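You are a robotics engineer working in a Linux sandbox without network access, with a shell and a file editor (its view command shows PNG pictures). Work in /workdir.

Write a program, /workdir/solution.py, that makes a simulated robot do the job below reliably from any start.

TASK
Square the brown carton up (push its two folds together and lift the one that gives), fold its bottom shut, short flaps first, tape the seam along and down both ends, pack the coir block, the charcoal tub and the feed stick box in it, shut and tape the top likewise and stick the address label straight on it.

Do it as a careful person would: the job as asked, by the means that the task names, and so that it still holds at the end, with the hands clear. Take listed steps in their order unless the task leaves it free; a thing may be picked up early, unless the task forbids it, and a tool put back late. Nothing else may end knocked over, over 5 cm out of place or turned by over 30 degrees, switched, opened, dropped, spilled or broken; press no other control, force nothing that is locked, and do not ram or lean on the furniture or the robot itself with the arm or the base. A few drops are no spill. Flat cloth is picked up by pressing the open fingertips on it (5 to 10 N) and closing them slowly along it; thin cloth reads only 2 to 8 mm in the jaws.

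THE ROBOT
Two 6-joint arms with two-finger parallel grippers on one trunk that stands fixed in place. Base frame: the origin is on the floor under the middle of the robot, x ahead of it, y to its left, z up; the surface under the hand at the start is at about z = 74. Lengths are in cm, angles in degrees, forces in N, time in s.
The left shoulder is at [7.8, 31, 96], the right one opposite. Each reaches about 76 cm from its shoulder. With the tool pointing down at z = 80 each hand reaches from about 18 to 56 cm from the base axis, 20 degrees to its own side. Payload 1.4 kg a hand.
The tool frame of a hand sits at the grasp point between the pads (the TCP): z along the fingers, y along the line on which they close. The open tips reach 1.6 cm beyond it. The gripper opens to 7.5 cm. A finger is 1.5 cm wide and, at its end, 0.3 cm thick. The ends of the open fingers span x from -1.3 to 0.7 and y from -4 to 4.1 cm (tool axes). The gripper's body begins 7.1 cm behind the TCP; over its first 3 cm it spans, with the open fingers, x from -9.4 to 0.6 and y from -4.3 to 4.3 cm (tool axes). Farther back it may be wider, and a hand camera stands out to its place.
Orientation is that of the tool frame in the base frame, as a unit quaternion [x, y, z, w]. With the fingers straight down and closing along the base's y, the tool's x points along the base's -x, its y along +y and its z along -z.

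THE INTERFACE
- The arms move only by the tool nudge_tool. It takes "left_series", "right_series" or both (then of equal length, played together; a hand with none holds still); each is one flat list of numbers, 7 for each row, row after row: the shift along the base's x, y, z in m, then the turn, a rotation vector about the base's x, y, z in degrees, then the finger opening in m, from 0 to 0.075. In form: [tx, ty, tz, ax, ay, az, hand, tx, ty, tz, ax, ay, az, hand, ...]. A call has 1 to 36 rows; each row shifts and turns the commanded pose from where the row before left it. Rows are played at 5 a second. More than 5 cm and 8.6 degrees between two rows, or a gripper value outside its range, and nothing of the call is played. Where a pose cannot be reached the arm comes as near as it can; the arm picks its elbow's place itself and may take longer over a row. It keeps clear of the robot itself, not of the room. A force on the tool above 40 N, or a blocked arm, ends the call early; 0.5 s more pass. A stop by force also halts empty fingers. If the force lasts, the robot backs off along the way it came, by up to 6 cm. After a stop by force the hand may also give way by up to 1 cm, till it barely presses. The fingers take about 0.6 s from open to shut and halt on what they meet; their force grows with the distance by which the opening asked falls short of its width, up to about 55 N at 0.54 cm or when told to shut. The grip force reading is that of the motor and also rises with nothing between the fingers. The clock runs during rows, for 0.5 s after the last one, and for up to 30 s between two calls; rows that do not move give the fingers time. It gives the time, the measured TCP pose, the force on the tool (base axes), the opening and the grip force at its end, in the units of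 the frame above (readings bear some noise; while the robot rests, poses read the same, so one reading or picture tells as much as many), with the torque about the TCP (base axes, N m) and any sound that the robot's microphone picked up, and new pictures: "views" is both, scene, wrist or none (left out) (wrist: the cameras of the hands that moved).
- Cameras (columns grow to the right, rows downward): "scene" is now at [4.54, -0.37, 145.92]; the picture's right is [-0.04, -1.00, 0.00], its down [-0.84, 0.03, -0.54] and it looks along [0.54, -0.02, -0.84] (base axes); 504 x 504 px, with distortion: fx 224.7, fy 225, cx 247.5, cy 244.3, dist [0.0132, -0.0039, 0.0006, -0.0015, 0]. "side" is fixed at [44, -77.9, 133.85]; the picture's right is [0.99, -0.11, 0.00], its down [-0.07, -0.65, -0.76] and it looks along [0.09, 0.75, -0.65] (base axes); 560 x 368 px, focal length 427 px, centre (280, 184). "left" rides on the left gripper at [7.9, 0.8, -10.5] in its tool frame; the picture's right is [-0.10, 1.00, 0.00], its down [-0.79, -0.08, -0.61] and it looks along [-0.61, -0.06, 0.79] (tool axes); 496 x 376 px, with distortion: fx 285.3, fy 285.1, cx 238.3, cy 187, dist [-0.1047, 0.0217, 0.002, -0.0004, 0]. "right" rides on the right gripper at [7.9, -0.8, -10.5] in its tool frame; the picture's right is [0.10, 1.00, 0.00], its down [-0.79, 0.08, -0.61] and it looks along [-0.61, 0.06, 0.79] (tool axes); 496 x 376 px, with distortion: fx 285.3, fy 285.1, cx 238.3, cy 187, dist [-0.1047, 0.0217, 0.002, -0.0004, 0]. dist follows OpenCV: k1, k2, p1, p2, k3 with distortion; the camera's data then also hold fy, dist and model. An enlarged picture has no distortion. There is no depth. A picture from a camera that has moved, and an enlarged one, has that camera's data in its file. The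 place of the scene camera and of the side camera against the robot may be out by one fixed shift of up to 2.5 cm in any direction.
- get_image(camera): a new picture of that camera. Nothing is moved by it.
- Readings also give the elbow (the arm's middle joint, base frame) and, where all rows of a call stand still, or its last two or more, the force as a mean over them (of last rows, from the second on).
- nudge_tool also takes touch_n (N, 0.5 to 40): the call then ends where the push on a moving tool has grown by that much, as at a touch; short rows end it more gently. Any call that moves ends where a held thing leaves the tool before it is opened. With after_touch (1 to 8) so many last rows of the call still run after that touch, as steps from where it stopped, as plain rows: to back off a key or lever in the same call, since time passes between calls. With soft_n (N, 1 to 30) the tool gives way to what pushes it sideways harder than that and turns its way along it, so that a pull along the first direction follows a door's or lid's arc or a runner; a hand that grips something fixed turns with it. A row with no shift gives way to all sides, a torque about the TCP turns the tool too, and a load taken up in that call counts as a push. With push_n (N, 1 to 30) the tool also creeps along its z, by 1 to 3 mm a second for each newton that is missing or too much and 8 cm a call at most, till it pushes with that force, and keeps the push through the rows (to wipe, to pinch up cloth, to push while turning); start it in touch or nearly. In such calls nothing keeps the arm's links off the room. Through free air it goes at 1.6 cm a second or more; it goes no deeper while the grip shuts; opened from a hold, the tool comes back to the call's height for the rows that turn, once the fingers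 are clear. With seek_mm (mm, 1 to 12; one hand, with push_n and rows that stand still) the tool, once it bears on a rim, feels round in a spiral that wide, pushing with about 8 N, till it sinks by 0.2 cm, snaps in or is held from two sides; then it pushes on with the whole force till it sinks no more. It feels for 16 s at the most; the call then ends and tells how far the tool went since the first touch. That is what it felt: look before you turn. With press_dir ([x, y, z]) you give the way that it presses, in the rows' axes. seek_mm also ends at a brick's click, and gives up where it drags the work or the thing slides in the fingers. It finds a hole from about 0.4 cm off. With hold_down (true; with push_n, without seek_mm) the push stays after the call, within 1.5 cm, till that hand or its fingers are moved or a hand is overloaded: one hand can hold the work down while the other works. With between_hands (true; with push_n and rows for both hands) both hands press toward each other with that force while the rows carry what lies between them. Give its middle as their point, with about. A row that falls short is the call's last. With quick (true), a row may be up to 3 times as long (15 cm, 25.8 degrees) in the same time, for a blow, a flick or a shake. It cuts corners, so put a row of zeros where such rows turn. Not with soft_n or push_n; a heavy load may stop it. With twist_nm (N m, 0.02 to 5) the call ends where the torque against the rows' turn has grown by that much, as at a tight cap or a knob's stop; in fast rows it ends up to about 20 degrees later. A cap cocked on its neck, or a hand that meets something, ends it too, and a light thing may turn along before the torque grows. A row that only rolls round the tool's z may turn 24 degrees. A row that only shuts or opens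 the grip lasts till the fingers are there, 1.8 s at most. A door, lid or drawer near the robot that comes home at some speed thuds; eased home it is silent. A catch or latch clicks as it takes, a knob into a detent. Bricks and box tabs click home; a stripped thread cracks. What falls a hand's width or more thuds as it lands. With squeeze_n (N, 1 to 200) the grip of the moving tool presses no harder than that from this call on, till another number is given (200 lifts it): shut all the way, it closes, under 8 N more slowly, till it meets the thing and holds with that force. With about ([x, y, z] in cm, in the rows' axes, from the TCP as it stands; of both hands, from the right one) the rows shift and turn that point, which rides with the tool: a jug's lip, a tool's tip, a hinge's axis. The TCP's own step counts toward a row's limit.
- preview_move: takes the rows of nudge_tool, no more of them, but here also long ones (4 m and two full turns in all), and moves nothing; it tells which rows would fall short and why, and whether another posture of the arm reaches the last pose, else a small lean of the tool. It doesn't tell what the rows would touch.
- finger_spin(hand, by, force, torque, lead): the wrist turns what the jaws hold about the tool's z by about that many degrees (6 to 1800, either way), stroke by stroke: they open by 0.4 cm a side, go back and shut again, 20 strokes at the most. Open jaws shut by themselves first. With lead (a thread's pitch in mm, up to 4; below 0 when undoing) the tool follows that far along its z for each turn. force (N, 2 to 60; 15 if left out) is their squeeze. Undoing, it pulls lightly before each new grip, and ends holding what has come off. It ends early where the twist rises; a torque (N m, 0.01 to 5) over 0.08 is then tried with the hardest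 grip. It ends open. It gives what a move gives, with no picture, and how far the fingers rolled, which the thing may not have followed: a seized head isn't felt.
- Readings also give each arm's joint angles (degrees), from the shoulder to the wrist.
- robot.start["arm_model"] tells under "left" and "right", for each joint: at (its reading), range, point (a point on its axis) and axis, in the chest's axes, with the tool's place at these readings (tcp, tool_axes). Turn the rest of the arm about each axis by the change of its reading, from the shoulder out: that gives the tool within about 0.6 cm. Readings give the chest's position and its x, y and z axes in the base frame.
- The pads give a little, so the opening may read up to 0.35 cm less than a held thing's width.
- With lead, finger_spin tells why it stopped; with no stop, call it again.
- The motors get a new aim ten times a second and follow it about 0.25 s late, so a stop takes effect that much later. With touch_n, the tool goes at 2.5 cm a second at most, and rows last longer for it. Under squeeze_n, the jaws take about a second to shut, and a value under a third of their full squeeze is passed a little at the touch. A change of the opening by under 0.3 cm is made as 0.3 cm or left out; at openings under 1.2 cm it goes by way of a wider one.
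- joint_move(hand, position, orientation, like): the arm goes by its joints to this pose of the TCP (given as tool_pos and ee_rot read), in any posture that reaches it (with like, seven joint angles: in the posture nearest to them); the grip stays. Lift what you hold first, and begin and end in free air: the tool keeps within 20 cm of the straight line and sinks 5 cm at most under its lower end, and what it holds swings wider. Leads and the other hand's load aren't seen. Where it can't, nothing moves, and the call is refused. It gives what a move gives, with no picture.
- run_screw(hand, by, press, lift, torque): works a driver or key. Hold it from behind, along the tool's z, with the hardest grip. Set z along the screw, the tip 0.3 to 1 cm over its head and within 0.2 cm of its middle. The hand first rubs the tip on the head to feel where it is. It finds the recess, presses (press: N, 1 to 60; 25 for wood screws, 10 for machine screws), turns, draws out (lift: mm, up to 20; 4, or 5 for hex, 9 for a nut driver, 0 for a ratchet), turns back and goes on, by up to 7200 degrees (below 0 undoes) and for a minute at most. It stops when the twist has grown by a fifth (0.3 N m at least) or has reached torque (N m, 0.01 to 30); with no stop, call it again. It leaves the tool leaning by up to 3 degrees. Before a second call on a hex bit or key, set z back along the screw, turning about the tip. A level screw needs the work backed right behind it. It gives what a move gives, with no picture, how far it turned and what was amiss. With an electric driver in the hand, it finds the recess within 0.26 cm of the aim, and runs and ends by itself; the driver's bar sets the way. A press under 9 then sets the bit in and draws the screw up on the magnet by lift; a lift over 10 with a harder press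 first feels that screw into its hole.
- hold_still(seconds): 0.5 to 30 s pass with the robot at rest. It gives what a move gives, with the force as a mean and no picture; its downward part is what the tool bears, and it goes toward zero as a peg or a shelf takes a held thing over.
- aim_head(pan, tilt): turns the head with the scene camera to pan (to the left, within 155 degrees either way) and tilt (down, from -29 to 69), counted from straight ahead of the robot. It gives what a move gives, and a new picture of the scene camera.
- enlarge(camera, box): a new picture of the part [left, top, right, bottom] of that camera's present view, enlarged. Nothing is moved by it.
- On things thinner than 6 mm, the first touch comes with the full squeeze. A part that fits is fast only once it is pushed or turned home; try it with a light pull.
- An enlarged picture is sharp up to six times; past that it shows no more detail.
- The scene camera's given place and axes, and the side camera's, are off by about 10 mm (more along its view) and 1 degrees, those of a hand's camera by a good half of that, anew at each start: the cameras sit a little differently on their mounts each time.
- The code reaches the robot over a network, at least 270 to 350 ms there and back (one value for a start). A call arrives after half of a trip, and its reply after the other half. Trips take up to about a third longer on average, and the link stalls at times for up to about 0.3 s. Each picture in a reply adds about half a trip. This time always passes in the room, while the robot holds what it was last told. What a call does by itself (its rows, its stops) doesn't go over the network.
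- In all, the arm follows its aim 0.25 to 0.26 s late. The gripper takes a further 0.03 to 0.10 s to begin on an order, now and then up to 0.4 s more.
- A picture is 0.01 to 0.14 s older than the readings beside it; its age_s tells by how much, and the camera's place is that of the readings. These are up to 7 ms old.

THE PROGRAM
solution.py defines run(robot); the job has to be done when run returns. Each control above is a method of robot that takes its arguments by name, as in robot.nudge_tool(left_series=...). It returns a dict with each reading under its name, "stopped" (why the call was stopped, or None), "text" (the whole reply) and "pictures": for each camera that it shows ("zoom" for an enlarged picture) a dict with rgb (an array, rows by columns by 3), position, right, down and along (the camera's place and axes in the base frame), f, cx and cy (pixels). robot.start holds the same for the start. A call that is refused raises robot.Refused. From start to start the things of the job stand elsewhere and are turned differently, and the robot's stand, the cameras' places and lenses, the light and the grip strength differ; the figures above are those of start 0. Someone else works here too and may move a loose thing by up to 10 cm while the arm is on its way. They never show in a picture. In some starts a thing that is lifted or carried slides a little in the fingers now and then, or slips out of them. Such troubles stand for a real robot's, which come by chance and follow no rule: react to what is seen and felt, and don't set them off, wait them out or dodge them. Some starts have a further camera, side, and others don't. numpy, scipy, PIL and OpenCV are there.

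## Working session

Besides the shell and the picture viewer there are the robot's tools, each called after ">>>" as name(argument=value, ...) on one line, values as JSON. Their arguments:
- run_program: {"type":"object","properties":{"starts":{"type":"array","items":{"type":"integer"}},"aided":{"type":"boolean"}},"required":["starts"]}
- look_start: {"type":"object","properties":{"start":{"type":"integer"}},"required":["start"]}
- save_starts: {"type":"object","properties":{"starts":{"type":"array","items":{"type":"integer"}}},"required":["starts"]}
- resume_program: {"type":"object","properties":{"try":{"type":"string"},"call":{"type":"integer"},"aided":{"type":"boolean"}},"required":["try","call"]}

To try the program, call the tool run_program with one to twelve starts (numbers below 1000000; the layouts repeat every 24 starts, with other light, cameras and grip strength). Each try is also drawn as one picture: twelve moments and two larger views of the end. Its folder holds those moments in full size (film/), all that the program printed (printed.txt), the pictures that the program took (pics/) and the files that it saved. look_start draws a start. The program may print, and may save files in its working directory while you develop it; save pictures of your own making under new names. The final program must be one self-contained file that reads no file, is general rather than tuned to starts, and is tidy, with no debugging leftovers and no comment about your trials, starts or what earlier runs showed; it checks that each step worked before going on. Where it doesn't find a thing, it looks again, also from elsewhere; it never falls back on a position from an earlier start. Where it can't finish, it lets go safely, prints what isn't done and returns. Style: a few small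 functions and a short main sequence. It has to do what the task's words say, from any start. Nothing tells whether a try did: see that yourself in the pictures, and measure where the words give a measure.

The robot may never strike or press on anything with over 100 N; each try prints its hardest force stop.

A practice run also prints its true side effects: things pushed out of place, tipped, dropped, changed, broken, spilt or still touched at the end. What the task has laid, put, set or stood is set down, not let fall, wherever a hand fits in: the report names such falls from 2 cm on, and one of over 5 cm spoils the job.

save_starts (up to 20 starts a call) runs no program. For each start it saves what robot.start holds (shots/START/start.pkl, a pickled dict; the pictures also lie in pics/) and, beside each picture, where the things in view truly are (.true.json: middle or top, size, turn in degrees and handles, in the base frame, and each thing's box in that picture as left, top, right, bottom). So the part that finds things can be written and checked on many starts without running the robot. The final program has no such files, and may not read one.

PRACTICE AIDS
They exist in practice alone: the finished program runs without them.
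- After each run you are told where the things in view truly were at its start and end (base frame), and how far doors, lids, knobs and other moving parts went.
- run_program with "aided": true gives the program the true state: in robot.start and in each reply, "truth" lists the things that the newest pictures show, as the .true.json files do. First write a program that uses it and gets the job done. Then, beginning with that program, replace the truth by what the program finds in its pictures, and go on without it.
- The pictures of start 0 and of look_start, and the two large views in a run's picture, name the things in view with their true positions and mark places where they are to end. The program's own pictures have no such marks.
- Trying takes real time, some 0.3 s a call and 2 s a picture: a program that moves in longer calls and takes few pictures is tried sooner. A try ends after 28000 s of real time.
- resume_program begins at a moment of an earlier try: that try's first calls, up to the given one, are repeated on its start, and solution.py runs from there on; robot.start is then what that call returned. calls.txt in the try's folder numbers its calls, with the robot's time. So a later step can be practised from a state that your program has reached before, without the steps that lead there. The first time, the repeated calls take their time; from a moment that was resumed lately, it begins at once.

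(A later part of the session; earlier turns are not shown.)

```bash
cd /workdir; cat src/j_flaps.py src/f_carton.py src/g_a_things.py; cat tmp/lg.sh tmp/tr.sh
```

```text
# ---------------------------------------------------------------- folding the flaps

def crease(job, flap):
    """Pinches one flap and bends it inwards as far as the hand can follow."""
    rig, space, carton = job.rig, job.space, job.carton
    long, start = flap[0] in LONG, carton.flaps[flap]
    angles = (82, 78, 74, 70) if long else (55, 50, 45, 40)
    alongs, skews = ((9.5, 8, 5, 0), range(-90, 91, 10)) if long else ((4, 2, 0, -2), range(-40, 41, 10))
    at = lambda angle: carton.changed(flaps={flap: angle})
    grip = lambda o, angle: flap_grip(at(angle), flap, 6, o[2] * np.sign(o[3]), *o[3:])
    itself, others = Boxes([carton.panels()[flap]]), job.around(carton, without=[flap])

    def rooms(o):
        for angle in np.linspace(o[1], start, 8):
            yield space.room(o[0], grip(o, angle), others, 0.3, touch=(grip(o, angle).pos, 2.5))
        yield itself.gaps(carried(grip(o, start), PALM)).min()
        yield itself.gaps(carried(drawn_back(grip(o, start), 4.5), hand_balls(SHUT))).min() + 1
        for angle, back in product((start, 0.52 * o[1]), (4.5, 2)):
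            yield space.room(o[0], drawn_back(grip(o, angle), back), others, 3) + 0.5
    choice = space.best(product(SIDE, angles, alongs, skews, (1, -1)), rooms, "fold a flap",
                        lambda o: (angles[0] - o[1]) / 20 + abs(o[3]) / 150, enough=1.5)
    hand, most = choice[:2]
    job.park(other_hand(hand))
    space.travel(hand, drawn_back(grip(choice, start), 4.5), width=3)
    confirm_carton(job)
    rig.move({hand: grip(choice, start)}, speed=1.5)
    job.pinch(hand)
    rig.move({hand: [grip(choice, angle) for angle in np.linspace(start, most, 9)[1:]]}, speed=1.2, rest=2)
    rig.move({hand: [grip(choice, angle) for angle in np.linspace(most, 0.52 * most, 4)[1:]]}, speed=1.2)
    rig.set_grip(hand, 2)
    rig.move({hand: drawn_back(grip(choice, 0.52 * most), 4.5)}, speed=1.5)
    job.expect(at(0.5 * most))
    see_carton(job)


def push_flaps(job, walls, end):
    """Both hands push two facing flaps in at once, so that the carton stays where it is."""
    rig, space, carton = job.rig, job.space, job.carton
    if walls == LONG:
        walls = sorted(LONG, key=lambda wall: -carton.wall(wall).axes[0, 2])
    depth, aside, most, force = (6, 0, 108, 0) if walls == SHORT else (5.3, 1.3, 95, 9)
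    flaps = {hand: (wall, end) for hand, wall in zip(SIDE, walls)}
    at = lambda angle: carton.changed(flaps={flap: angle for flap in flaps.values()})
    start, turns = min(carton.flaps[flap] for flap in flaps.values()), {}

    def tip(hand, angle, axes, gap=0):
        point = carton.flap(*flaps[hand], angle) @ vec(depth, 0, CARD + 0.25 + gap)
        return placed(point + carton.pose.axes[:, 1] * SIDE[hand] * aside, axes, TIP)
    for hand in SIDE:
        fence = Pose(carton.middle(), carton.pose.axes) @ Pose(-Y * SIDE[hand] * 10), vec(30, 10, 15)
        keys = [(angle, job.around(at(angle), more=[fence])) for angle in np.linspace(most - 8, start - 15, 6)]
        rooms = lambda axes: (space.room(hand, tip(hand, angle, axes), boxes, SHUT,
                                         touch=(tip(hand, angle, axes) @ TIP, 4)) for angle, boxes in keys)
        turns[hand] = space.best(tool_turns(72, 12), rooms, "push a flap in", lambda axes: 1 + axes[2, 2], 1.5, -0.2)
    for hand in SIDE:
        space.travel(hand, tip(hand, start - 15, turns[hand], 0.4), width=SHUT)
    confirm_carton(job)
    push = lambda hand, angle: job.press(hand, tip(hand, angle, turns[hand]), carton.flap(*flaps[hand], angle).axes[:, 2]
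                                         * np.interp(angle, (start, most), (0, -force)))
    rig.move({hand: [push(hand, angle) for angle in np.linspace(start - 10, most, 15)] for hand in SIDE}, speed=0.8, rest=4)
    rig.move({hand: [tip(hand, angle, turns[hand]) for angle in np.linspace(most, 30, 6)] for hand in SIDE}, speed=1.5)
    job.expect(at(0.6 * most - 11))
    see_carton(job)


def overbend(job, flap):
    """Squeezes a short flap down against its own wall, so that it springs back to about level."""
    rig, space, carton = job.rig, job.space, job.carton
    up, out = carton.pose.axes[:, 0] * flap[1], carton.wall(flap[0]).axes[:, 2]
    across, depth, span, most = cross(up, out), 3.3, 5.3, 146

    def way(o):
        """Down with the outer fingertip well clear of the wall, then in until it is beside it."""
        _, tilt, lean, side, along = o
        axes = rot(across, lean) @ rot(out, tilt) @ tool_axes(-up, across * side)
        inner = TIP - Y * np.sign(axes[:, 1] @ out) * span / cos(lean) / 2
        passed = span * sin(lean) / cos(lean) - 1
        return [placed(carton.flap(*flap).pos + across * along - out * inward + up * height, axes, inner)
                for inward, height in (*zip(repeat(3.5), np.linspace(4.5, passed, 4)), (4.1, -1.6), (4.7, -depth))]
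    others = job.around(carton, without=[flap, flap[0]])
    choice = space.best(product(SIDE, range(-40, 41, 8), range(0, 26, 5), (1, -1), (-4, -2, 0, 2, 4)),
                        lambda o: (space.room(o[0], pose, others, span) for pose in way(o)[::-1]),
                        "overbend a short flap", lambda o: abs(o[1]) / 80 + o[2] / 30 + abs(o[4]) / 10, enough=1.5)
    hand, lean, poses = choice[0], choice[2], way(choice)
    job.park(other_hand(hand))
    space.travel(hand, poses[0], width=span / cos(lean))
    confirm_carton(job)
    if not rig.feel(hand, poses, 0.8, 18):
        raise Failed("the fingers did not get past the wall's edge")
    rig.set_grip(hand, ((depth * sin(180 - most) + CARD) / cos(180 - most) + CARD) / cos(lean), rest=4, squeeze_n=16)
    rig.wait(15)
    rig.set_grip(hand, span / cos(lean), squeeze_n=200)
    rig.move({hand: poses[::-1]}, speed=1.5)
    job.expect(carton.changed(flaps={flap: 90}))
    see_carton(job)


def fold_short_flaps(job, end):
    turn_to(job, 180 + 90 * end)
    flaps = [(wall, end) for wall in SHORT]
    least = lambda: min(job.carton.flaps[flap] for flap in flaps)
    for flap in flaps:
        if end == BOTTOM and job.carton.flaps[flap] < 12:
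            crease(job, flap)
    if least() < 38:
        shift_to(job, job.place)
        push_flaps(job, SHORT, end)
    for flap in flaps:
        if 38 <= job.carton.flaps[flap] < 78:
            overbend(job, flap)
    if least() < 78:
        raise Failed("a short flap stands too high")


def fold_long_flaps(job, end):
    turn_to(job, 180 + 90 * end)
    shift_to(job, job.place)
    flaps = [(wall, end) for wall in LONG]
    least = lambda: min(job.carton.flaps[flap] for flap in flaps)
    for flap in flaps:
        if job.carton.flaps[flap] < 22:
            crease(job, flap)
    if 22 <= least() < 38:
        push_flaps(job, LONG, end)
    if least() < 34:
        raise Failed("a long flap stands too high")

# ---------------------------------------------------------------- the carton

LENGTH, WIDTH, HEIGHT, CARD = 22.0, 15.0, 10.2, 0.3
LONG, SHORT = ("front", "back"), ("left", "right")
BOTTOM, TOP = -1, 1
CUBE = np.array([(x, y, z) for x in (-1, 1) for y in (-1, 1) for z in (-1, 1)])


class Carton:
    """Its own x runs from bottom to top, y from the right wall to the left one, z from the front wall to the back."""

    def __init__(self, pose, angle=2.0, flaps=None):
        self.pose, self.angle = pose, angle
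        self.flaps = dict(flaps or {(wall, end): 0.0 for wall in LONG + SHORT for end in (BOTTOM, TOP)})

    def changed(self, pose=None, angle=None, flaps=()):
        return Carton(pose or self.pose, self.angle if angle is None else angle, {**self.flaps, **dict(flaps)})

    def wall(self, name):
        """The middle of a wall's inner face, with x to the top and z outwards."""
        slant = WIDTH / 2 * vec(0, -cos(self.angle), sin(self.angle))
        across = vec(0, sin(self.angle), cos(self.angle))
        middle, out = {"front": (0 * Z, -Z), "back": (2 * slant, Z), "left": (slant + Y * LENGTH / 2, across),
                       "right": (slant - Y * LENGTH / 2, -across)}[name]
        return self.pose @ Pose(middle + Z * CARD, np.column_stack([X, cross(out, X), out]))

    def flap(self, name, end, angle=None):
        """The middle of a flap's crease, with x along the flap to its free edge and z outwards."""
        angle = self.flaps[name, end] if angle is None else angle
        crease = HEIGHT / 2 - (0.4 if name in SHORT else 0)
        return self.wall(name) @ placed(vec(end * crease, 0, CARD / 2), rot(Z, 90 - 90 * end) @ rot(Y, angle), Z * CARD / 2)

    def panels(self):
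        panels = {}
        for name, span, depth in [(name, LENGTH, 7.6) for name in LONG] + [(name, WIDTH, 7.6) for name in SHORT]:
            height = HEIGHT / 2 - (0.4 if name in SHORT else 0)
            panels[name] = self.wall(name) @ Pose(Z * CARD / 2), vec(height, (span + CARD) / 2, CARD / 2)
            for end in (BOTTOM, TOP):
                panels[name, end] = (self.flap(name, end) @ Pose((depth / 2, 0, CARD / 2)),
                                     vec(depth / 2, span / 2 - 0.35, CARD / 2))
        return panels

    def boxes(self, without=()):
        return [box for name, box in self.panels().items() if name not in without]

    def balls(self):
        grid = np.array(list(product(np.linspace(-1, 1, 3), np.linspace(-1, 1, 7), [0])))
        return np.vstack([carried(pose, np.column_stack([grid * half, grid[:, 2] + 0.3])) for pose, half in self.boxes()])

    def corners(self):
        return np.vstack([pose @ (CUBE * half) for pose, half in self.boxes()])

    def middle(self):
        return (self.wall("front").pos + self.wall("back").pos) / 2

    def moved(self, x, y, yaw, tip, lift=0.0):
        """The carton with its middle over (x, y), tipped away from the robot by `tip` degrees and resting on the table."""
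        turned = self.changed(Pose(axes=rot(Z, yaw) @ rot(Y, tip)))
        shift = vec(x, y, TABLE + lift) - vec(*turned.middle()[:2], turned.corners()[:, 2].min())
        return turned.changed(turned.pose + shift)

    def stance(self):
        """Where its middle is, how it is turned and how far it is tipped."""
        yaw = bearing(self.pose.axes[:, 1]) - 90
        up = rot(Z, -yaw) @ self.pose.axes[:, 2]
        return vec(*self.middle()[:2], yaw, wrap(np.degrees(np.arctan2(up[0], up[2])) - 135) + 135)


# ---------------------------------------------------------------- the other things

COIR, FEED, TUB, GUN, LABEL = "coir block", "feed stick box", "charcoal tub", "tape gun", "address label"
SIZES = {COIR: vec(10, 5.2, 3.6), FEED: vec(8.5, 4.8, 3), TUB: vec(5.2, 5.2, 5.6)}
ROLL, ROLLER = vec(3.75, 0.95, 2.9), vec(14.2, -5.1, 3)
LABEL_HALF = vec(5.7, 3.8, 0)

# How a thing looks, how it may be turned, the height of its frame, the boxes that it takes up, and its upper edges.
Kind = namedtuple("Kind", "shape yaws z boxes rim")


def rim_of(*parts):
    """The edges round the upper faces of boxes and drums."""
    loops = [cv2.convexHull(np.float32(part[:, :2]))[:, 0] @ np.eye(2, 3) + Z * part[:, 2].max() for part in parts]
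    return Edges([(a, b, cross(b - a, Z)) for loop in loops for a, b in zip(loop, np.roll(loop, -1, 0))])


def good_kind(name, shape, yaws=range(0, 180, 30)):
    return Kind(shape, yaws, TABLE, [(Pose(Z * SIZES[name][2] / 2), SIZES[name] / 2)],
                rim_of(np.vstack([points for points, _ in shape])))


GUN_SHAPE = [(drum_points(*ROLL[:2], 5.4, 0.4, 5.4), "rust"), (drum_points(*ROLL[:2], 3.8, 5.4, 5.6), "green"),
             (box_points((-15.3, -2.8, 1.4), (-2.2, -0.6, 4.6)), "green")]
KINDS = {
    COIR: good_kind(COIR, [(box_points((low, -2.6, 0), (high, 2.6, 3.6)), colour)
                           for low, high, colour in ((-5, -2.7, "rust"), (2.7, 5, "rust"), (-2.7, 2.7, "plain"))]),
    FEED: good_kind(FEED, [(box_points((-4.25, -2.4, 0), (4.25, 2.4, 3)), "yellow")]),
    TUB: good_kind(TUB, [(drum_points(0, 0, 2.6, 0, 5.6), "dark")], [0]),
    GUN: Kind(GUN_SHAPE, range(-30, 121, 30), TABLE,
              [(Pose(ROLL, rot(Z, angle)), vec(5, 2.1, 2.9)) for angle in (0, 45, 90, 135)]
              + [(Pose((-8.75, -1.7, 3)), vec(6.55, 1.1, 1.6)), (Pose((13.5, -4.3, 2.9)), vec(2, 2, 2.9))],
              rim_of(*(points for points, _ in GUN_SHAPE))),
    LABEL: Kind([(box_points((-3.3, -6, -7.5), (8.5, 6, 0)), "dark"), (box_points(-LABEL_HALF, LABEL_HALF), "plain")],
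                range(-45, 46, 30), TABLE + 7.5,
                [(Pose((2.6, 0, -3.75)), vec(5.9, 6, 3.75)), (Pose((-4.5, 0, -0.15)), vec(1.2, 3.8, 0.25))],
                rim_of(box_points(-LABEL_HALF, LABEL_HALF)))}
FLAT = Kind([(box_points((-12.7, -26, 0), (12.7, 11, 0.8)), "card")], range(-60, 61, 20), TABLE, [], FLAT_EDGES)
#!/bin/bash
# lg.sh RUN_startN [fromstep] : concise log
f=/workdir/runs/$1/log.txt; a=${2:-0}
if [ $a -gt 0 ]; then sed -n "/^-- $((a-1)) /,\$p" $f | grep . > /tmp/lg.txt || cp $f /tmp/lg.txt; else cp $f /tmp/lg.txt; fi
grep -v '^   > \|look_round\|^  File\|^ *[~^]\+$\|Traceback' /tmp/lg.txt | sed 's/roll -\?0 z -\?0.0 //; s/the force on the tool changed by as much.*/touch/' | cut -c1-${W:-175}
#!/bin/bash
# tr.sh RUN_startN firstcall lastcall
awk -v a=$2 -v b=$3 '/^  #/{n=substr($1,2)+0} n>=a&&n<=b' /workdir/runs/$1/trace.txt | sed 's/roll -\?0 z -\?0.0 //; s/  */ /g; s/\[ /[/g' | awk '/^ C\[/{printf " ||%s",$0;next}{printf "\n%s",$0}' | cut -c1-${W:-235}; echo
```

```bash
cd /workdir; sed -n 1,75p src/l_pack.py; for s in 9 17 14; do echo == $s; grep -n -B3 -A1 "met something" runs/084_start$s/log.txt | cut -c1-220 | head -40; done
```

```text
# ---------------------------------------------------------------- packing

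# The hand only just fits into the carton, and the short flaps need room to be overbent.
# Per thing: the grasp's offset and tilt; where along the carton it goes in and ends; its place across.
PACKING = {COIR: (2.5, 15, 0, 0, 0.6), FEED: (-2.8, 20, 5.5, 6.6, -1.7), TUB: (0, 11, 2.6, 0.9, -1.6)}
FLOOR, RIM = 0.75, 17.8


def good_grip(name, along, tilt, lean=0):
    """The tool pose on one of the goods, its camera towards the thing's x and raised by the tilt."""
    return Pose((along, 0, SIZES[name][2] - 0.3), rot(X, lean) @ tool_axes(vec(sin(tilt), 0, -cos(tilt)), X))


def good_balls(name):
    radius = SIZES[name].min() / 2
    return np.array([(*(SIZES[name] / 2 - radius) * (x, y, z) + Z * SIZES[name][2] / 2, radius + 0.3)
                     for x in (-1, 0, 1) for y in (-1, 1) for z in (-1, 1)])


def like_poses(name, pose):
    return [pose @ Pose(axes=rot(Z, yaw)) for yaw in range(0, 360, 15 if name == TUB else 180)]


def opening(name):
    return SIZES[name][1] + 2


def grasp_rooms(job, hand, name, pose):
    boxes = job.space.boxes([name])
    yield job.space.room(hand, pose, boxes, opening(name), touch=(pose.pos - Z * 2, 3.2))
    yield job.space.room(hand, pose + Z * 6, boxes, opening(name))


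def take_good(job, hand, name, pose, grip):
    job.park(other_hand(hand))
    pick_up(job, hand, name, pose, grip, good_balls(name), SIZES[name][1], opening(name), 16)


def let_go(job, hand, width):
    job.rig.set_grip(hand, width, squeeze_n=200)
    job.release(hand)


def set_down(job, hand, place):
    name, grip = job.held[hand]
    job.space.travel(hand, place @ grip + Z * 6, speed=3)
    job.rig.move({hand: place @ grip + Z * (0.1 + 2 * abs(grip.axes[2, 1]))}, speed=0.8, rest=1)
    let_go(job, hand, opening(name))
    job.put(name, place)
    job.rig.move({hand: place @ grip + Z * 6}, speed=1.5)
    job.park(hand)
    locate(job, name)


def table_room(job, name, place, lift=0):
    """The room round one of the goods at a place, up to the other things and to where the table is known to be."""
    leftmost = max((home @ box @ (CUBE * half))[:, 1].max() for thing, home in job.homes.items()
                   for box, half in KINDS[thing].boxes)
    balls = carried(place + Z * lift, good_balls(name))
    return min(job.space.boxes([name, "table"]).gaps(balls).min() - 0.5,
               (balls[:, 0] - balls[:, 3]).min() - job.edge, leftmost - balls[:, 1].max())


def near_places(job, name):
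    """Free places on the table where the right hand could take one of the goods as packing needs."""
    grip, rated = good_grip(name, *PACKING[name][:2]), []
    for x, y, yaw in product(np.arange(job.edge + 4, 54, 2), range(12, -16, -2), range(0, 360, 20)):
        place = level(x, y, yaw)
        if job.rig.arms["right"].joints(place @ grip)[1] > 3 and table_room(job, name, place) > 0.6:
            rated.append((min(2.2, table_room(job, name, place), *grasp_rooms(job, "right", name, place @ grip)), place))
    best = max([1.0] + [room for room, _ in rated])
    return [place for room, place in rated if room > best - 0.4]

== 9
139-    confirm:1138  tape g P(39.1,-63.1,74.0;37) err [0.2 0.4] -1
140-  !! #518 pick_up:1147 feel. ["stopped in row 8 (right hand): the force on the tool changed by as much as was asked; the commanded pose now lies on the row's line, as far along as the tool got"]
141-  !! #519 pick_up:1147 feel. ["stopped in row 3 (right hand): the force on the tool changed by as much as was asked; the commanded pose now lies on the row's line, as far along as the tool got"]
142:Trouble: the hand met something on its way to the tape gun.
143-    saw C[ 40.9 -22.4  30.8 270. ] roll 0 z -0.0 ang 89 bb=90 fb=90 lb=90 rb=90 bt=90 ft=90 lt=90 rt=90 q0.90  err [-0.3  0.1 -0.5 -0.1] ang +1 
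--
146-    confirm:1138  tape g P(39.2,-63.0,74.0;37) err [0.3 0.5] -1
147-  !! #530 pick_up:1147 feel. ["stopped in row 7 (right hand): the force on the tool changed by as much as was asked; the commanded pose now lies on the row's line, as far along as the tool got"]
148-  !! #531 pick_up:1147 feel. ["stopped in row 2 (right hand): the force on the tool changed by as much as was asked; the commanded pose now lies on the row's line, as far along as the tool got"]
149:Trouble: the hand met something on its way to the tape gun.
150-    saw C[ 40.9 -22.4  30.8 270. ] roll 0 z -0.0 ang 87 bb=90 fb=90 lb=90 rb=90 bt=90 ft=90 lt=90 rt=90 q0.91  err [-0.3  0.1 -0.5 -0.1] ang -1 
== 17
16-  !! #46 pick_up:1147 feel. ["stopped in row 3 (right hand): the force on the tool changed by as much as was asked; the commanded pose now lies on the row's line, as far along as the tool got"]
17-  !! #47 pick_up:1147 feel. ["stopped in row 3 (right hand): the force on the tool changed by as much as was asked; the commanded pose now lies on the row's line, as far along as the tool got"]
18-  !! #48 pick_up:1147 feel. ["stopped in row 3 (right hand): the force on the tool changed by as much as was asked; the commanded pose now lies on the row's line, as far along as the tool got"]
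19:Trouble: the hand met something on its way to the tape gun.
20-    locate:1104  tape g P(32.1,-44.4,74.0;0) err [-0.4 -0.1] -1
--
23-  !! #57 pick_up:1147 feel. ["stopped in row 7 (right hand): the force on the tool changed by as much as was asked; the commanded pose now lies on the row's line, as far along as the tool got"]
24-  !! #58 pick_up:1147 feel. ["stopped in row 3 (right hand): the force on the tool changed by as much as was asked; the commanded pose now lies on the row's line, as far along as the tool got"]
25-  !! #59 pick_up:1147 feel. ["stopped in row 3 (right hand): the force on the tool changed by as much as was asked; the commanded pose now lies on the row's line, as far along as the tool got"]
26:Trouble: the hand met something on its way to the tape gun.
27-    locate:1104  tape g P(31.9,-44.4,74.0;-1) err [-0.6 -0.1] -2
--
32-  !! #70 pick_up:1147 feel. ["stopped in row 2 (right hand): the force on the tool changed by as much as was asked; the commanded pose now lies on the row's line, as far along as the tool got"]
33-  !! #71 pick_up:1147 feel. ["stopped in row 3 (right hand): the force on the tool changed by as much as was asked; the commanded pose now lies on the row's line, as far along as the tool got"]
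34-  !! #72 pick_up:1147 feel. ["stopped in row 3 (right hand): the force on the tool changed by as much as was asked; the commanded pose now lies on the row's line, as far along as the tool got"]
35:Trouble: the hand met something on its way to the tape gun.
36-    locate:1104  tape g P(32.0,-44.3,74.0;0) err [-0.6 -0. ] -1
--
201-    confirm:1138  tape g P(36.0,-62.6,74.0;40) err [ 1. -0.] -0
202-  !! #781 pick_up:1147 feel. ["stopped in row 7 (right hand): the force on the tool changed by as much as was asked; the commanded pose now lies on the row's line, as far along as the tool got"]
203-  !! #782 pick_up:1147 feel. ["stopped in row 2 (right hand): the force on the tool changed by as much as was asked; the commanded pose now lies on the row's line, as far along as the tool got"]
204:Trouble: the hand met something on its way to the tape gun.
205-    saw C[ 42.  -20.3  24.5 270. ] roll 0 z -0.0 ang 88 bb=90 fb=90 lb=90 rb=90 bt=90 ft=90 lt=90 rt=90 q0.93  err [-0.4 -0.4 -0.4 -0. ] ang +0 
--
208-    confirm:1138  tape g P(36.0,-62.6,74.0;40) err [ 1. -0.] -0
209-  !! #794 pick_up:1147 feel. ["stopped in row 7 (right hand): the force on the tool changed by as much as was asked; the commanded pose now lies on the row's line, as far along as the tool got"]
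210-  !! #795 pick_up:1147 feel. ["stopped in row 2 (right hand): the force on the tool changed by as much as was asked; the commanded pose now lies on the row's line, as far along as the tool got"]
211:Trouble: the hand met something on its way to the tape gun.
212-    saw C[ 42.  -20.2  25.1 270. ] roll 0 z -0.0 ang 88 bb=90 fb=90 lb=90 rb=90 bt=90 ft=90 lt=90 rt=90 q0.94  err [-0.4 -0.2  0.2 -0. ] ang +1 
== 14
160-  !! #649 pick_up:1147 feel. ["stopped in row 7 (right hand): the force on the tool changed by as much as was asked; the commanded pose now lies on the row's line, as far along as the tool got"]
161-  !! #650 pick_up:1147 feel. ["stopped in row 2 (right hand): the force on the tool changed by as much as was asked; the commanded pose now lies on the row's line, as far along as the tool got"]
162-  !! #651 pick_up:1147 feel. ["stopped in row 2 (right hand): the force on the tool changed by as much as was asked; the commanded pose now lies on the row's line, as far along as the tool got"]
163:Trouble: the hand met something on its way to the tape gun.
164-    saw C[ 44.  -23.   30.4 270. ] roll 0 z -0.0 ang 91 bb=90 fb=90 lb=90 rb=90 bt=90 ft=90 lt=90 rt=90 q0.93  err [ 0.3 -0.4 -0.3 -0. ] ang +1 
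--
167-    confirm:1138  tape g P(40.1,-63.6,74.0;32) err [2.1 0.4] -2
168-  !! #663 pick_up:1147 feel. ["stopped in row 7 (right hand): the force on the tool changed by as much as was asked; the commanded pose now lies on the row's line, as far along as the tool got"]
169-  !! #664 pick_up:1147 feel. ["stopped in row 2 (right hand): the force on the tool changed by as much as was asked; the commanded pose now lies on the row's line, as far along as the tool got"]
170:Trouble: the hand met something on its way to the tape gun.
171-    saw C[ 43.9 -22.9  30.9 270. ] roll 0 z -0.0 ang 90 bb=90 fb=90 lb=90 rb=90 bt=90 ft=90 lt=90 rt=90 q0.93  err [ 0.2 -0.3  0.3 -0. ] ang +0 
--
174-    confirm:1138  tape g P(40.3,-63.4,74.0;32) err [2.1 0.4] -1
175-  !! #676 pick_up:1147 feel. ["stopped in row 7 (right hand): the force on the tool changed by as much as was asked; the commanded pose now lies on the row's line, as far along as the tool got"]
176-  !! #677 pick_up:1147 feel. ["stopped in row 2 (right hand): the force on the tool changed by as much as was asked; the commanded pose now lies on the row's line, as far along as the tool got"]
177:Trouble: the hand met something on its way to the tape gun.
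178-    saw C[ 44.  -22.8  30.6 270. ] roll 0 z -0.0 ang 90 bb=90 fb=90 lb=90 rb=90 bt=90 ft=90 lt=90 rt=90 q0.94  err [ 0.3 -0.3 -0.1 -0. ] ang +0 
```

```bash
cd /workdir; cat src/g_see.py | sed -n 60,135p; W=260 tmp/tr.sh 084_start14 645 652;  W=260 tmp/tr.sh 084_start17 42 48; W=260 tmp/tr.sh 084_start9 514 519
```

```text
    random, best = np.random.default_rng(0), rate(carton)
    while step > least_step:
        change = step * random.normal(size=4 + len(flaps)) * (random.random(4 + len(flaps)) < 2 / (4 + len(flaps)))
        if change.any():
            trial = carton.changed(angle=np.clip(carton.angle + 5 * change[3], 2, 120),
                                   flaps={flap: carton.flaps[flap] + 10 * turn for flap, turn in zip(flaps, change[4:])})
            trial = trial.moved(*carton.stance() + change[:4] * (1, 1, 5, 0))
            score = rate(trial)
            carton, best, step = (trial, score, step) if score > best else (carton, best, step * 0.985)
    return carton


def fit_carton_to(coarse, fine, guess, shut):
    """Fits the carton's place, the angle of its walls and the flaps that show at its upper end."""
    end = {90: BOTTOM, 270: TOP}.get(90 * round(guess.stance()[3] / 90))
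    walls = () if end in (None, *shut) else LONG + SHORT * all(guess.flaps[wall, end] < 20 for wall in LONG)
    flaps = [(wall, end) for wall in walls]
    doubt = lambda carton: sum(min(2.5, abs(carton.flaps[flap] - guess.flaps[flap]) / 8) for flap in flaps)
    rough, exact = (lambda carton, likeness=likeness: likeness.score(carton) - doubt(carton) for likeness in (coarse, fine))
    carton = climb(rough, guess, 2, 0.2)
    for flap in flaps * 2:
        carton = max((carton.changed(flaps={flap: angle}) for angle in np.arange(-12, 103, 3.0)), key=exact)
        carton = climb(exact, carton, 0.25, 0.15)
    return climb(exact, carton, 0.4, 0.04, flaps)


def carton_likenesses(job, radius):
    view = job.rig.zoom(around_point(job.carton.middle(), radius))
    balls = np.vstack([job.space.balls(hand, job.rig.pose(hand)) for hand in SIDE])
    sight = Sight(view, covered(view, balls, [box for name in (COIR, GUN) for box in job.space.things.get(name, [])]))
    return Likeness(sight, job.edge, 3), Likeness(sight, job.edge, 1.5)


def other_guesses(job, coarse):
    """The likeliest states of a carton that is not as expected: moved, toppled, or not changed as it was meant to be."""
    states = [(job.carton, 0), (job.seen, 0)]
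    if job.carton.stance()[3] < 45:
        states += [(job.carton.changed(angle=angle), 0) for angle in (2, 20, 40, 62, 86)]
    else:
        states += [(job.carton, -90), (job.carton, 90)]
    for state, toppled in states:
        x, y, yaw, tip = state.stance()
        places = product(x + np.arange(-16, 17, 4), y + np.arange(-16, 17, 4), yaw + vec(-15, 0, 15))
        guess = max((state.moved(*place, 90 * round(tip / 90) + toppled) for place in places), key=coarse.score)
        guess = climb(coarse.score, guess, 2, 0.4)
        yield coarse.score(guess) - abs(toppled) / 6, guess


def carton_nearby(job):
    """The expected carton, or the same one elsewhere if the picture clearly says so; the hands may hide much of it."""
    coarse = carton_likenesses(job, 24)[0]
    carton = climb(coarse.score, job.carton, 3, 0.3)
    moved = abs(carton.corners() - job.carton.corners()).max() > 1.5
    return carton if moved and coarse.score(carton) > coarse.score(job.carton) + 25 else job.carton


def confirm_carton(job):
    if carton_nearby(job) is not job.carton:
        raise Failed("the carton was not under the hands")


def see_carton(job, shut=None):
    """Parks the hands and finds how the carton stands; they stay where they are if they hold one end shut."""
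    if shut is None:
        job.expect(carton_nearby(job))
        job.park()
    coarse, fine = carton_likenesses(job, 21)
    carton = fit_carton_to(coarse, fine, job.carton, job.taped | {shut})
    if fine.quality(carton) < 0.75 and shut is None:
        job.expect(max(other_guesses(job, carton_likenesses(job, 36)[0]), key=lambda guess: guess[0])[1])
        coarse, fine = carton_likenesses(job, 21)
        carton = fit_carton_to(coarse, fine, job.carton, job.taped)
    if fine.quality(carton) < 0.55:
        raise Failed("the carton is not to be made out")
    job.seen = carton
    job.expect(carton)

 #647 t2020 pick_up:1145 trav. R tip[35. -68.1 82.2] lag[0.2 -0.1 0.2] F[-0. -0. 1.] w5.00 || C[43.7 -22.6 29.9 269.9] ang 90 bb=90 bt=90
 confirm:1138 tape g P(39.8,-63.8,74.0;33) err [2. 0.4] -1
 #649 t2025 pick_up:1147 feel. R tip[36.7 -68. 77.2] lag[0. 0. 0.] F[-1. 0. -1.] w5.00 || C[43.7 -22.6 30.6 269.9] ang 90 bb=90 bt=90
 !! #649 pick_up:1147 feel. ["stopped in row 7 (right hand): the force on the tool changed by as much as was asked; the commanded pose now lies on the row's line, as far along as the tool got"]
 #650 t2027 pick_up:1147 feel. R tip[36.7 -68. 77. ] lag[0. 0. 0.] F[-3. 4. 0.] w5.00 || C[43.7 -22.6 30.6 269.9] ang 90 bb=90 bt=90
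 !! #650 pick_up:1147 feel. ["stopped in row 2 (right hand): the force on the tool changed by as much as was asked; the commanded pose now lies on the row's line, as far along as the tool got"]
 #651 t2029 pick_up:1147 feel. R tip[36.7 -68. 76.9] lag[0. 0. 0.] F[-4. 3. 0.] w5.00 || C[43.7 -22.6 30.6 269.9] ang 90 bb=90 bt=90
 !! #651 pick_up:1147 feel. ["stopped in row 2 (right hand): the force on the tool changed by as much as was asked; the commanded pose now lies on the row's line, as far along as the tool got"]
Trouble: the hand met something on its way to the tape gun.
 #652 t2030 back_off:2338 let_. L tip[24. 43.3 97.6] lag[0. 0. 0.] F[-0. -0. 0.] w1.52 || C[43.7 -22.6 30.6 269.9] ang 90 bb=90 bt=90


 #43 t182 pick_up:1145 trav. R tip[26.5 -45.8 82. ] lag[-0.1 0.1 -0. ] F[-3. 2. 0.] w5.00 || C[30.3 -15. -25.1 -0. ] roll -0 z 0.1 ang 2 
 confirm:1138 tape g P(32.7,-44.7,74.0;1) err [0.3 -0.4] -0
 #45 t188 pick_up:1147 feel. R tip[26.4 -45.9 76. ] lag[0. 0. 0.] F[0. -1. -0.] w5.00 || C[30.3 -15. -25.1 0.1] roll 0 z 0.1 ang 2 
 !! #45 pick_up:1147 feel. ["stopped in row 8 (right hand): the force on the tool changed by as much as was asked; the commanded pose now lies on the row's line, as far along as the tool got"]
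 #46 t190 pick_up:1147 feel. R tip[26.2 -45.8 75.8] lag[0. 0. 0.] F[0. -1. -0.] w5.00 || C[30.3 -15. -25.1 0.1] roll 0 z 0.1 ang 2 
 !! #46 pick_up:1147 feel. ["stopped in row 3 (right hand): the force on the tool changed by as much as was asked; the commanded pose now lies on the row's line, as far along as the tool got"]
 #47 t192 pick_up:1147 feel. R tip[26.1 -45.8 75.7] lag[0. 0. 0.] F[-1. 0. 1.] w5.00 || C[30.3 -15. -25.1 0.1] roll 0 z 0.1 ang 2 
 !! #47 pick_up:1147 feel. ["stopped in row 3 (right hand): the force on the tool changed by as much as was asked; the commanded pose now lies on the row's line, as far along as the tool got"]
 #48 t194 pick_up:1147 feel. R tip[26.1 -45.7 75.6] lag[0. 0. 0.] F[-2. 1. 1.] w5.00 || C[30.3 -15. -25.1 0.1] roll 0 z 0.1 ang 2 
 !! #48 pick_up:1147 feel. ["stopped in row 3 (right hand): the force on the tool changed by as much as was asked; the commanded pose now lies on the row's line, as far along as the tool got"]
Trouble: the hand met something on its way to the tape gun.


 #516 t1770 pick_up:1145 trav. R tip[35.7 -67.8 82.4] lag[-0. 0.1 0.4] F[-4. 3. -0.] w4.98 || C[41.2 -22.4 31.2 269.9] ang 88 bb=90 bt=90
 confirm:1138 tape g P(39.1,-63.1,74.0;37) err [0.2 0.4] -1
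 #518 t1775 pick_up:1147 feel. R tip[36.5 -67.2 76.6] lag[0. 0. 0.] F[-3. 4. 1.] w4.98 || C[41.2 -22.4 31.1 269.9] ang 88 bb=90 bt=90
 !! #518 pick_up:1147 feel. ["stopped in row 8 (right hand): the force on the tool changed by as much as was asked; the commanded pose now lies on the row's line, as far along as the tool got"]
 #519 t1777 pick_up:1147 feel. R tip[36.4 -67.1 76.5] lag[0. 0. 0.] F[-2. 3. 2.] w4.98 || C[41.2 -22.4 31.1 269.9] ang 88 bb=90 bt=90
 !! #519 pick_up:1147 feel. ["stopped in row 3 (right hand): the force on the tool changed by as much as was asked; the commanded pose now lies on the row's line, as far along as the tool got"]
Trouble: the hand met something on its way to the tape gun.
```

```bash
cd /workdir; cat src/g_look.py; sed -n 1,60p src/g_see.py
```

```text
# ---------------------------------------------------------------- looking round

def around_point(point, radius):
    return point + CUBE * (radius, radius, 3)


def views_of(job, middle, radius):
    """Pictures of a part of the table: from the head, again with the arms parked, then from the hands."""
    yield job.rig.zoom(around_point(middle, radius))
    job.park()
    yield job.rig.zoom(around_point(middle, radius + 10))
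    for hand in SIDE:
        for pose in looking_poses(job.space, hand, middle, 2):
            job.space.travel(hand, pose, rest=1)
            yield job.rig.look(hand)
        job.park(hand)


def spot(job, view, kind, middle, radius, least=0.35):
    """The pose of a thing that a picture shows on the table within the radius, or None."""
    allowed = lambda at: norm((at - middle)[:2]) < radius and job.edge - 2 < at[0] < job.edge + 46
    return Sight(view, job.hidden(view, middle, kind is not FLAT)).find(kind.shape, kind.yaws, allowed, kind.z, least)


def search(job, kind, middle, radius, what):
    for view in views_of(job, middle, radius):
        pose = spot(job, view, kind, middle, radius)
        if pose:
            return pose
    raise Failed("the %s is not to be seen" % what)


def locate(job, name, middle=None, radius=14):
    """Looks for a thing round where it was; else farther off, and then more closely where it is found."""
    kind, middle = KINDS[name], job.places[name].pos if middle is None else middle
    pose = radius <= 20 and spot(job, job.rig.zoom(around_point(middle, radius)), kind, middle, radius)
    if not pose:
        pose = search(job, kind, search(job, kind, middle, 30, name).pos, 18 if name == GUN else 12, name)
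    job.put(name, pose)


def rim_strength(view, seen, rim, blur):
    """A function that tells how well the rim of a thing in some pose lies on the picture's edges, from 0 to 1."""
    tint = cv2.split(cv2.GaussianBlur(tints(view.rgb), (0, 0), blur))

    def strength(pose):
        at, normal = rim.in_view(view, pose)
        shown = view.shows(at, 2 * blur) & (sample(seen, at, 0) > 0)
        across = at[shown, None] + blur * normal[shown, None] * vec(-1.5, 0, 1.5)[:, None]
        steps = np.linalg.norm([np.diff(sample(channel, across)) for channel in tint], axis=0).sum(1) ** 2
        return (steps / (steps + 0.02)).sum() / (0.7 * len(steps) + 0.3 * len(at))
    return strength


def look_again(job, view, kind, before):
    """The pose in which a new picture shows a thing, or None if it has been moved."""
    seen = np.uint8(~job.hidden(view, before.pos, kind is not FLAT))
    per_cm, pose = view.focal[0] / norm(view.camera.pos - before.pos), before
    turn = 40 * (len(kind.yaws) > 1) / np.ptp(kind.rim.points, axis=0).max()
    for step, reach in ((0.4, 14), (0.2, 3), (0.08, 2)):
        strength = rim_strength(view, seen, kind.rim, max(1, 0.4 * step * per_cm))
        moves = step * np.array(list(product(range(-reach, reach + 1), range(-reach, reach + 1), {-2 * turn, 0, 2 * turn})))
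        pose = max((pose @ level(*move, 0) for move in moves), key=lambda pose: strength(pose) - norm(pose.pos - before.pos) / 80)
    return pose if strength(pose) > 0.3 and pose.gap(before)[0] < 2.3 else None


def confirm(job, view, name):
    """Checks in a new picture that a thing still lies there, and gives the small shift that it shows."""
    before = job.places[name]
    pose = look_again(job, view, KINDS[name], before)
    if pose is None:
        raise Failed("the %s was not under the hand" % name)
    job.put(name, pose)
    return pose @ before.inverse()


def pick_up(job, hand, name, pose, grip, balls, thickness, opening, squeeze):
    """Comes down on a thing, making sure on the way that it is still there, and lifts it."""
    rig = job.rig
    job.space.travel(hand, pose @ grip + Z * 7, width=opening, rest=1)
    pose = confirm(job, rig.look(hand), name) @ pose
    if not rig.feel(hand, [pose @ grip + Z * 4.5, pose @ grip], 1.2, 14):
        raise Failed("the hand met something on its way to the " + name)
    confirm(job, rig.look(hand), name)
    if abs(rig.set_grip(hand, SHUT, squeeze_n=squeeze) - thickness) > 0.6:
        raise Failed("the hand missed the " + name)
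    job.hold(hand, name, grip, balls)
    rig.move({hand: rig.aim(hand) + Z * 5}, speed=1.5, rest=1)
    if abs(rig.width(hand) - thickness) > 0.6:
        raise Failed("the %s slipped" % name)


def table_edge(sight, flat):
    """Where the table begins, as far as the robot's stand lets it be seen."""
    xs = np.arange(19.5, flat.pos[0], 0.25)
    pixels = sight.view.pixels([[(x, y, TABLE) for y in range(-55, 10)] for x in xs])
    table = (sample(sight.evidence["plain"], pixels) > 0).mean(1) > 0.2
    return xs[np.argmax(np.convolve(table, np.ones(8), "valid"))]


def poster_box(sight, edge):
    """The poster as a wall, from the step in brightness at its foot."""
    bright, line = tints(sight.view.rgb)[..., 2], np.outer(np.linspace(-19, 19, 40), Y)

    def step(pose):
        before, behind = (sight.view.pixels(pose @ (line + X * depth)) for depth in (-0.7, 0.9))
        plain = np.minimum(*(sample(sight.evidence["plain"], pixels) for pixels in (before, behind))) > 0
        return ((sample(bright, behind) - sample(bright, before)).clip(-0.15, 0.15) * plain).mean()
    foot = max((level(*place) for place in product(np.arange(edge + 36, edge + 58, 0.7), (-25, -15, -5), range(-30, 31, 2))),
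               key=step)
    return foot @ Pose(axes=rot(Y, 15)) @ Pose((10, 0, 12)), vec(10, 30, 18)


def look_round(job):
    """Finds the flat carton, the table's edge, the poster and all the things."""
    flat = search(job, FLAT, vec(42, -22, TABLE), 28, "carton")
    job.seen = Carton(flat)
    job.expect(job.seen)
    view = job.rig.zoom(around_point(vec(52, -18, TABLE), 42))
    sight = Sight(view, job.hidden(view, flat.pos, False))
    job.edge = table_edge(sight, flat)
    job.space.things["poster"] = [poster_box(sight, job.edge)]
    for name in KINDS:
        middle = vec(job.edge + 20, flat.pos[1] + (-35 if name == GUN else 24), TABLE)
        pose = spot(job, view, KINDS[name], middle, 30)
        job.put(name, pose) if pose else locate(job, name, middle, 30)


def calibrate(job):
    """Both hands and the head look at the flat carton, which tells how far their readings are off."""
    rig, space = job.rig, job.space
    survey = Survey(rig, job.carton.pose)
    look_from_head = lambda: rig.zoom(survey.carton @ (FLAT_MIDDLE + CUBE * (16, 23, 1)))
    survey.add(look_from_head(), 45)
    for hand in ("right", "left"):
        views = []
        for pose in looking_poses(space, hand, survey.carton @ FLAT_MIDDLE, 7):
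            space.travel(hand, pose, rest=2)
            views.append(rig.look(hand))
            find_mount(rig.arms[hand], views)
            survey.add(rig.locate(views[-1]), 66 if len(views) < 3 else 36)
        job.park(hand)
    flat, count = fit_flat(look_from_head(), survey.carton)
    if count < 70 or flat.gap(survey.carton)[0] > 0.3 or len(survey.matches) < 10:
        raise Failed("the carton did not lie still, or was hard to see")


def get_to_know(job):
    job.rig.move(PARK, speed=4)
    job.rig.face_table()
    look_round(job)
    calibrate(job)
    look_round(job)
    job.homes = dict(job.places)


# ---------------------------------------------------------------- seeing the opened carton

class Likeness:
    """Rates a carton by how well its faces, drawn into a picture, meet the card's colour and the edges there."""

    def __init__(self, sight, table_from, shrink):
        self.view, self.shrink, eye = sight.view, shrink, sight.view.camera.pos
        small = lambda image: cv2.resize(np.float32(image), None, fx=1 / shrink, fy=1 / shrink, interpolation=cv2.INTER_AREA)
        self.seen, self.per_cm = small(sight.seen) > 0.99, self.view.focal[0] / shrink / 70
        grid = np.moveaxis(np.indices(self.seen.shape)[::-1], 0, -1)
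        self.rays = np.float32(self.view.rays((grid + 0.5) * shrink - 0.5))
        on_table = eye[0] + self.rays[..., 0] * (TABLE - eye[2]) / self.rays[..., 2] > table_from
        card = -small(np.max([sight.evidence[colour] for colour in ("plain", "yellow", "green")], 0))
        self.card = np.where(on_table & (small(sight.evidence["dark"]) < 0), card, card.clip(None, 0))
        self.lit = ((small(tints(self.view.rgb))[..., 2] - self.view.grey[2] + 0.42) / 0.2).clip(-1, 1) * (self.card > 0.3)
        tint = cv2.GaussianBlur(small(tints(self.view.rgb) * (1.5, 1.5, 1)), (0, 0), 0.7)
        steps = [np.linalg.norm(np.roll(tint, 2, axis) - np.roll(tint, -1, axis), axis=2) for axis in (0, 1)]
        self.edges = [(step / (np.hypot(*steps) + 0.1) - 0.25) * self.seen / 3 for step in steps]

    def draw(self, carton):
        """The number of the panel that is seen at each pixel."""
        faces, depths = np.zeros(self.seen.shape, np.uint8), np.full(self.seen.shape, 1e3, np.float32)
        boxes, camera = carton.boxes(), self.view.camera
        corners = np.array([pose @ (half * [(1, 1, 0), (1, -1, 0), (-1, -1, 0), (-1, 1, 0)]) for pose, half in boxes])
        pixels, ranges = (self.view.pixels(corners) + 0.5) / self.shrink - 0.5, (camera.inverse() @ corners)[..., 2]
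        for number, (pose, _) in enumerate(boxes):
            low, high = (np.clip(end(pixels[number], 0), 0, min(faces.shape) - 1).astype(int) for end in (np.min, np.max))
            window = np.s_[low[1]:high[1] + 2, low[0]:high[0] + 2]
            inside = cv2.fillConvexPoly(0 * faces[window], np.int32((pixels[number] - low) * 16), 1, shift=4) > 0
            normal = np.float32(pose.axes[:, 2] / ((pose.pos - camera.pos) @ pose.axes[:, 2]))
            depth = 1 / (self.rays[window] @ normal).clip(*np.float32([1 / ranges[number].max(), 1 / ranges[number].min()]))
            inside &= depth < depths[window] - 0.02
            faces[window][inside], depths[window][inside] = number + 1, depth[inside]
        return faces

    def shading(self, carton, faces):
        """Where the brightness is as it should be (1) or not (-1): only outer faces that look upwards are bright."""
        shades = [np.clip((pose.axes[2, 2] - 0.35) / 0.3, -1, 1) if (self.view.camera.pos - pose.pos) @ pose.axes[:, 2] > 0
                  else -1 for pose, _ in carton.boxes()]
        return np.float32([0] + shades)[faces] * self.lit

    def score(self, carton):
        faces = self.draw(carton)
        edges = sum(self.edges[axis][np.roll(faces, 2, axis) != np.roll(faces, -1, axis)].sum() for axis in (0, 1))
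        return (self.card[faces > 0].sum() + 0.4 * self.shading(carton, faces).sum()) / self.per_cm ** 2 + 2 * edges / self.per_cm

    def quality(self, carton):
        """Near 1 if card, rightly shaded, fills the carton's outline and ends there."""
        faces, band = self.draw(carton), np.ones((2 * int(self.per_cm) + 1,) * 2, np.uint8)
        inside = np.uint8(binary_fill_holes(faces))
        share = lambda part, wrong: (wrong[part > 0] > 0.3).sum() / (20 + (part * self.seen).sum())
        return (1 - share(inside - cv2.erode(inside, band), -self.card) - share(cv2.dilate(inside, band) - inside, self.card)
                - share(inside, -self.shading(carton, faces)))


def climb(rate, carton, step, least_step, flaps=()):
    """Tries small changes of the carton's place, its walls' angle and these flaps, and keeps what rates better."""
    random, best = np.random.default_rng(0), rate(carton)
```

```bash
cd /workdir; sed -n 1,75p old/src_083/k_tape.py | grep -n "def gun_grip" -A48; cat tmp/g1.py; cat tmp/lay.py
```

```text
11:def gun_grip(tilt, along, side):
12-    """The tool pose on the gun's handle; side is 1 with the hand's camera towards the roll, else -1."""
13-    return Pose((along, -1.7, 2.6), tool_axes(vec(sin(tilt), 0, -cos(tilt)), X * side))
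14-
15-
16-TAPING_GRIP = gun_grip(10, -4.8, 1)
17-
18-
19-def grip_rooms(job, gun, grip):
20-    """The margins of the open right hand on the lying gun and above it."""
21-    boxes = job.space.boxes([GUN], [(gun @ box, half) for box, half in KINDS[GUN].boxes[:4]])
22-    yield job.space.room("right", gun @ grip, boxes, 5) + 1
23-    yield job.space.room("right", gun @ grip + Z * 8, boxes, 5)
24-
25-
26-def take_gun(job, grip):
27-    pick_up(job, "right", GUN, job.places[GUN], grip, GUN_BALLS, 2.2, 5, 200)
28-
29-
30-def leave_gun(job, place):
31-    rig, pose = job.rig, place @ job.held["right"][1]
32-    job.space.travel("right", pose + Z * 4, speed=3)
33-    rig.feel("right", [pose + Z * 0.2], 0.7, 14)
34-    rig.set_grip("right", 5)
35-    job.release("right")
36-    job.put(GUN, place)
37-    rig.move({"right": pose + Z * 8}, speed=2)
38-    job.park("right")
39-    locate(job, GUN, radius=20)
40-
41-
42-def move_gun(job, places):
43-    """Carries the gun to the first of these places that can be reached."""
44-    locate(job, GUN)
45-    grips = [gun_grip(tilt, along, -1) for along in (-5, -6.5) for tilt in range(10, 51, 10)]
46-    place, grip = job.space.best(product(range(len(places)), range(len(grips))),
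47-                                 lambda o: chain(grip_rooms(job, job.places[GUN], grips[o[1]]),
48-                                                 grip_rooms(job, places[o[0]], grips[o[1]])),
49-                                 "move the tape gun", lambda o: o[0] / 50 + o[1] / 20, enough=1.5)
50-    take_gun(job, grips[grip])
51-    leave_gun(job, places[place])
52-
53-
54-def lay_gun_ready(job):
55-    """Lays the gun aside, turned so that the hand can take it the way round that taping needs."""
56-    if GUN in job.turned and min(grip_rooms(job, job.places[GUN], TAPING_GRIP)) > 0.5:
57-        return
58-    roll, things = job.homes[GUN] @ ROLL, job.space.boxes([GUN, "table"])
59-    gap = lambda place: things.gaps(carried(place, GUN_BALLS)).min()
exec(open('/workdir/tmp/lay.py').read())
job=ck('082_start3',12)
def gg(t,a,s,l): g=gun_grip(t,a,s); return Pose(g.pos,rot(X,l)@g.axes)
def best(p,grips): return max((min(grip_rooms(job,p,gg(*g))),g) for g in grips)
A=[(t,-5,-1,l) for t in range(10,51,10) for l in(0,-15,15,-30,30)]
B=[(t,-5,s,l) for t in range(-10,51,10) for l in(0,-15,15,-30,30) for s in(1,-1)]
for yaw in(-30,30,60,90,120):
  for x,y in((38,-66),(47,-61),(47,-68),(53,-56),(53,-64)):
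    p=level(x,y,yaw); a,b=best(p,A),best(p,B); print(yaw,x,y,'A %.1f'%a[0],a[1],'B %.1f'%b[0],b[1])
exec(open('/workdir/tmp/ld.py').read())
import json
def truth(s):
    t={}
    for f in glob.glob(f'/workdir/shots/{s}/pics/*.true.json'):
        d=json.load(open(f)); d=d if isinstance(d,list) else d.get('things',d)
        for x in d: t[x['name']]=x
    return t
def start(s): return pickle.load(open(f'/workdir/shots/{s}/start.pkl','rb'))
def views(run): return pickle.load(open(glob.glob('/workdir/runs/%s/views.pkl'%run)[0],'rb'))
def dset(s): return views('07[01]_start%d'%s)
def tagged(V,tag): return [v for v in V if v.tag==tag]
def mont(ims,cols,scale=1,out='/workdir/tmp/a.png'):
    ims=[cv2.resize(i if i.ndim==3 else cv2.cvtColor(i,cv2.COLOR_GRAY2RGB),None,fx=scale,fy=scale,interpolation=cv2.INTER_AREA) for i in ims]
    h=max(i.shape[0] for i in ims); w=max(i.shape[1] for i in ims); o=np.zeros((h*-(-len(ims)//cols),w*cols,3),np.uint8)
    for k,i in enumerate(ims): o[k//cols*h:k//cols*h+i.shape[0],k%cols*w:k%cols*w+i.shape[1]]=i
    cv2.imwrite(out,o[...,::-1])
```

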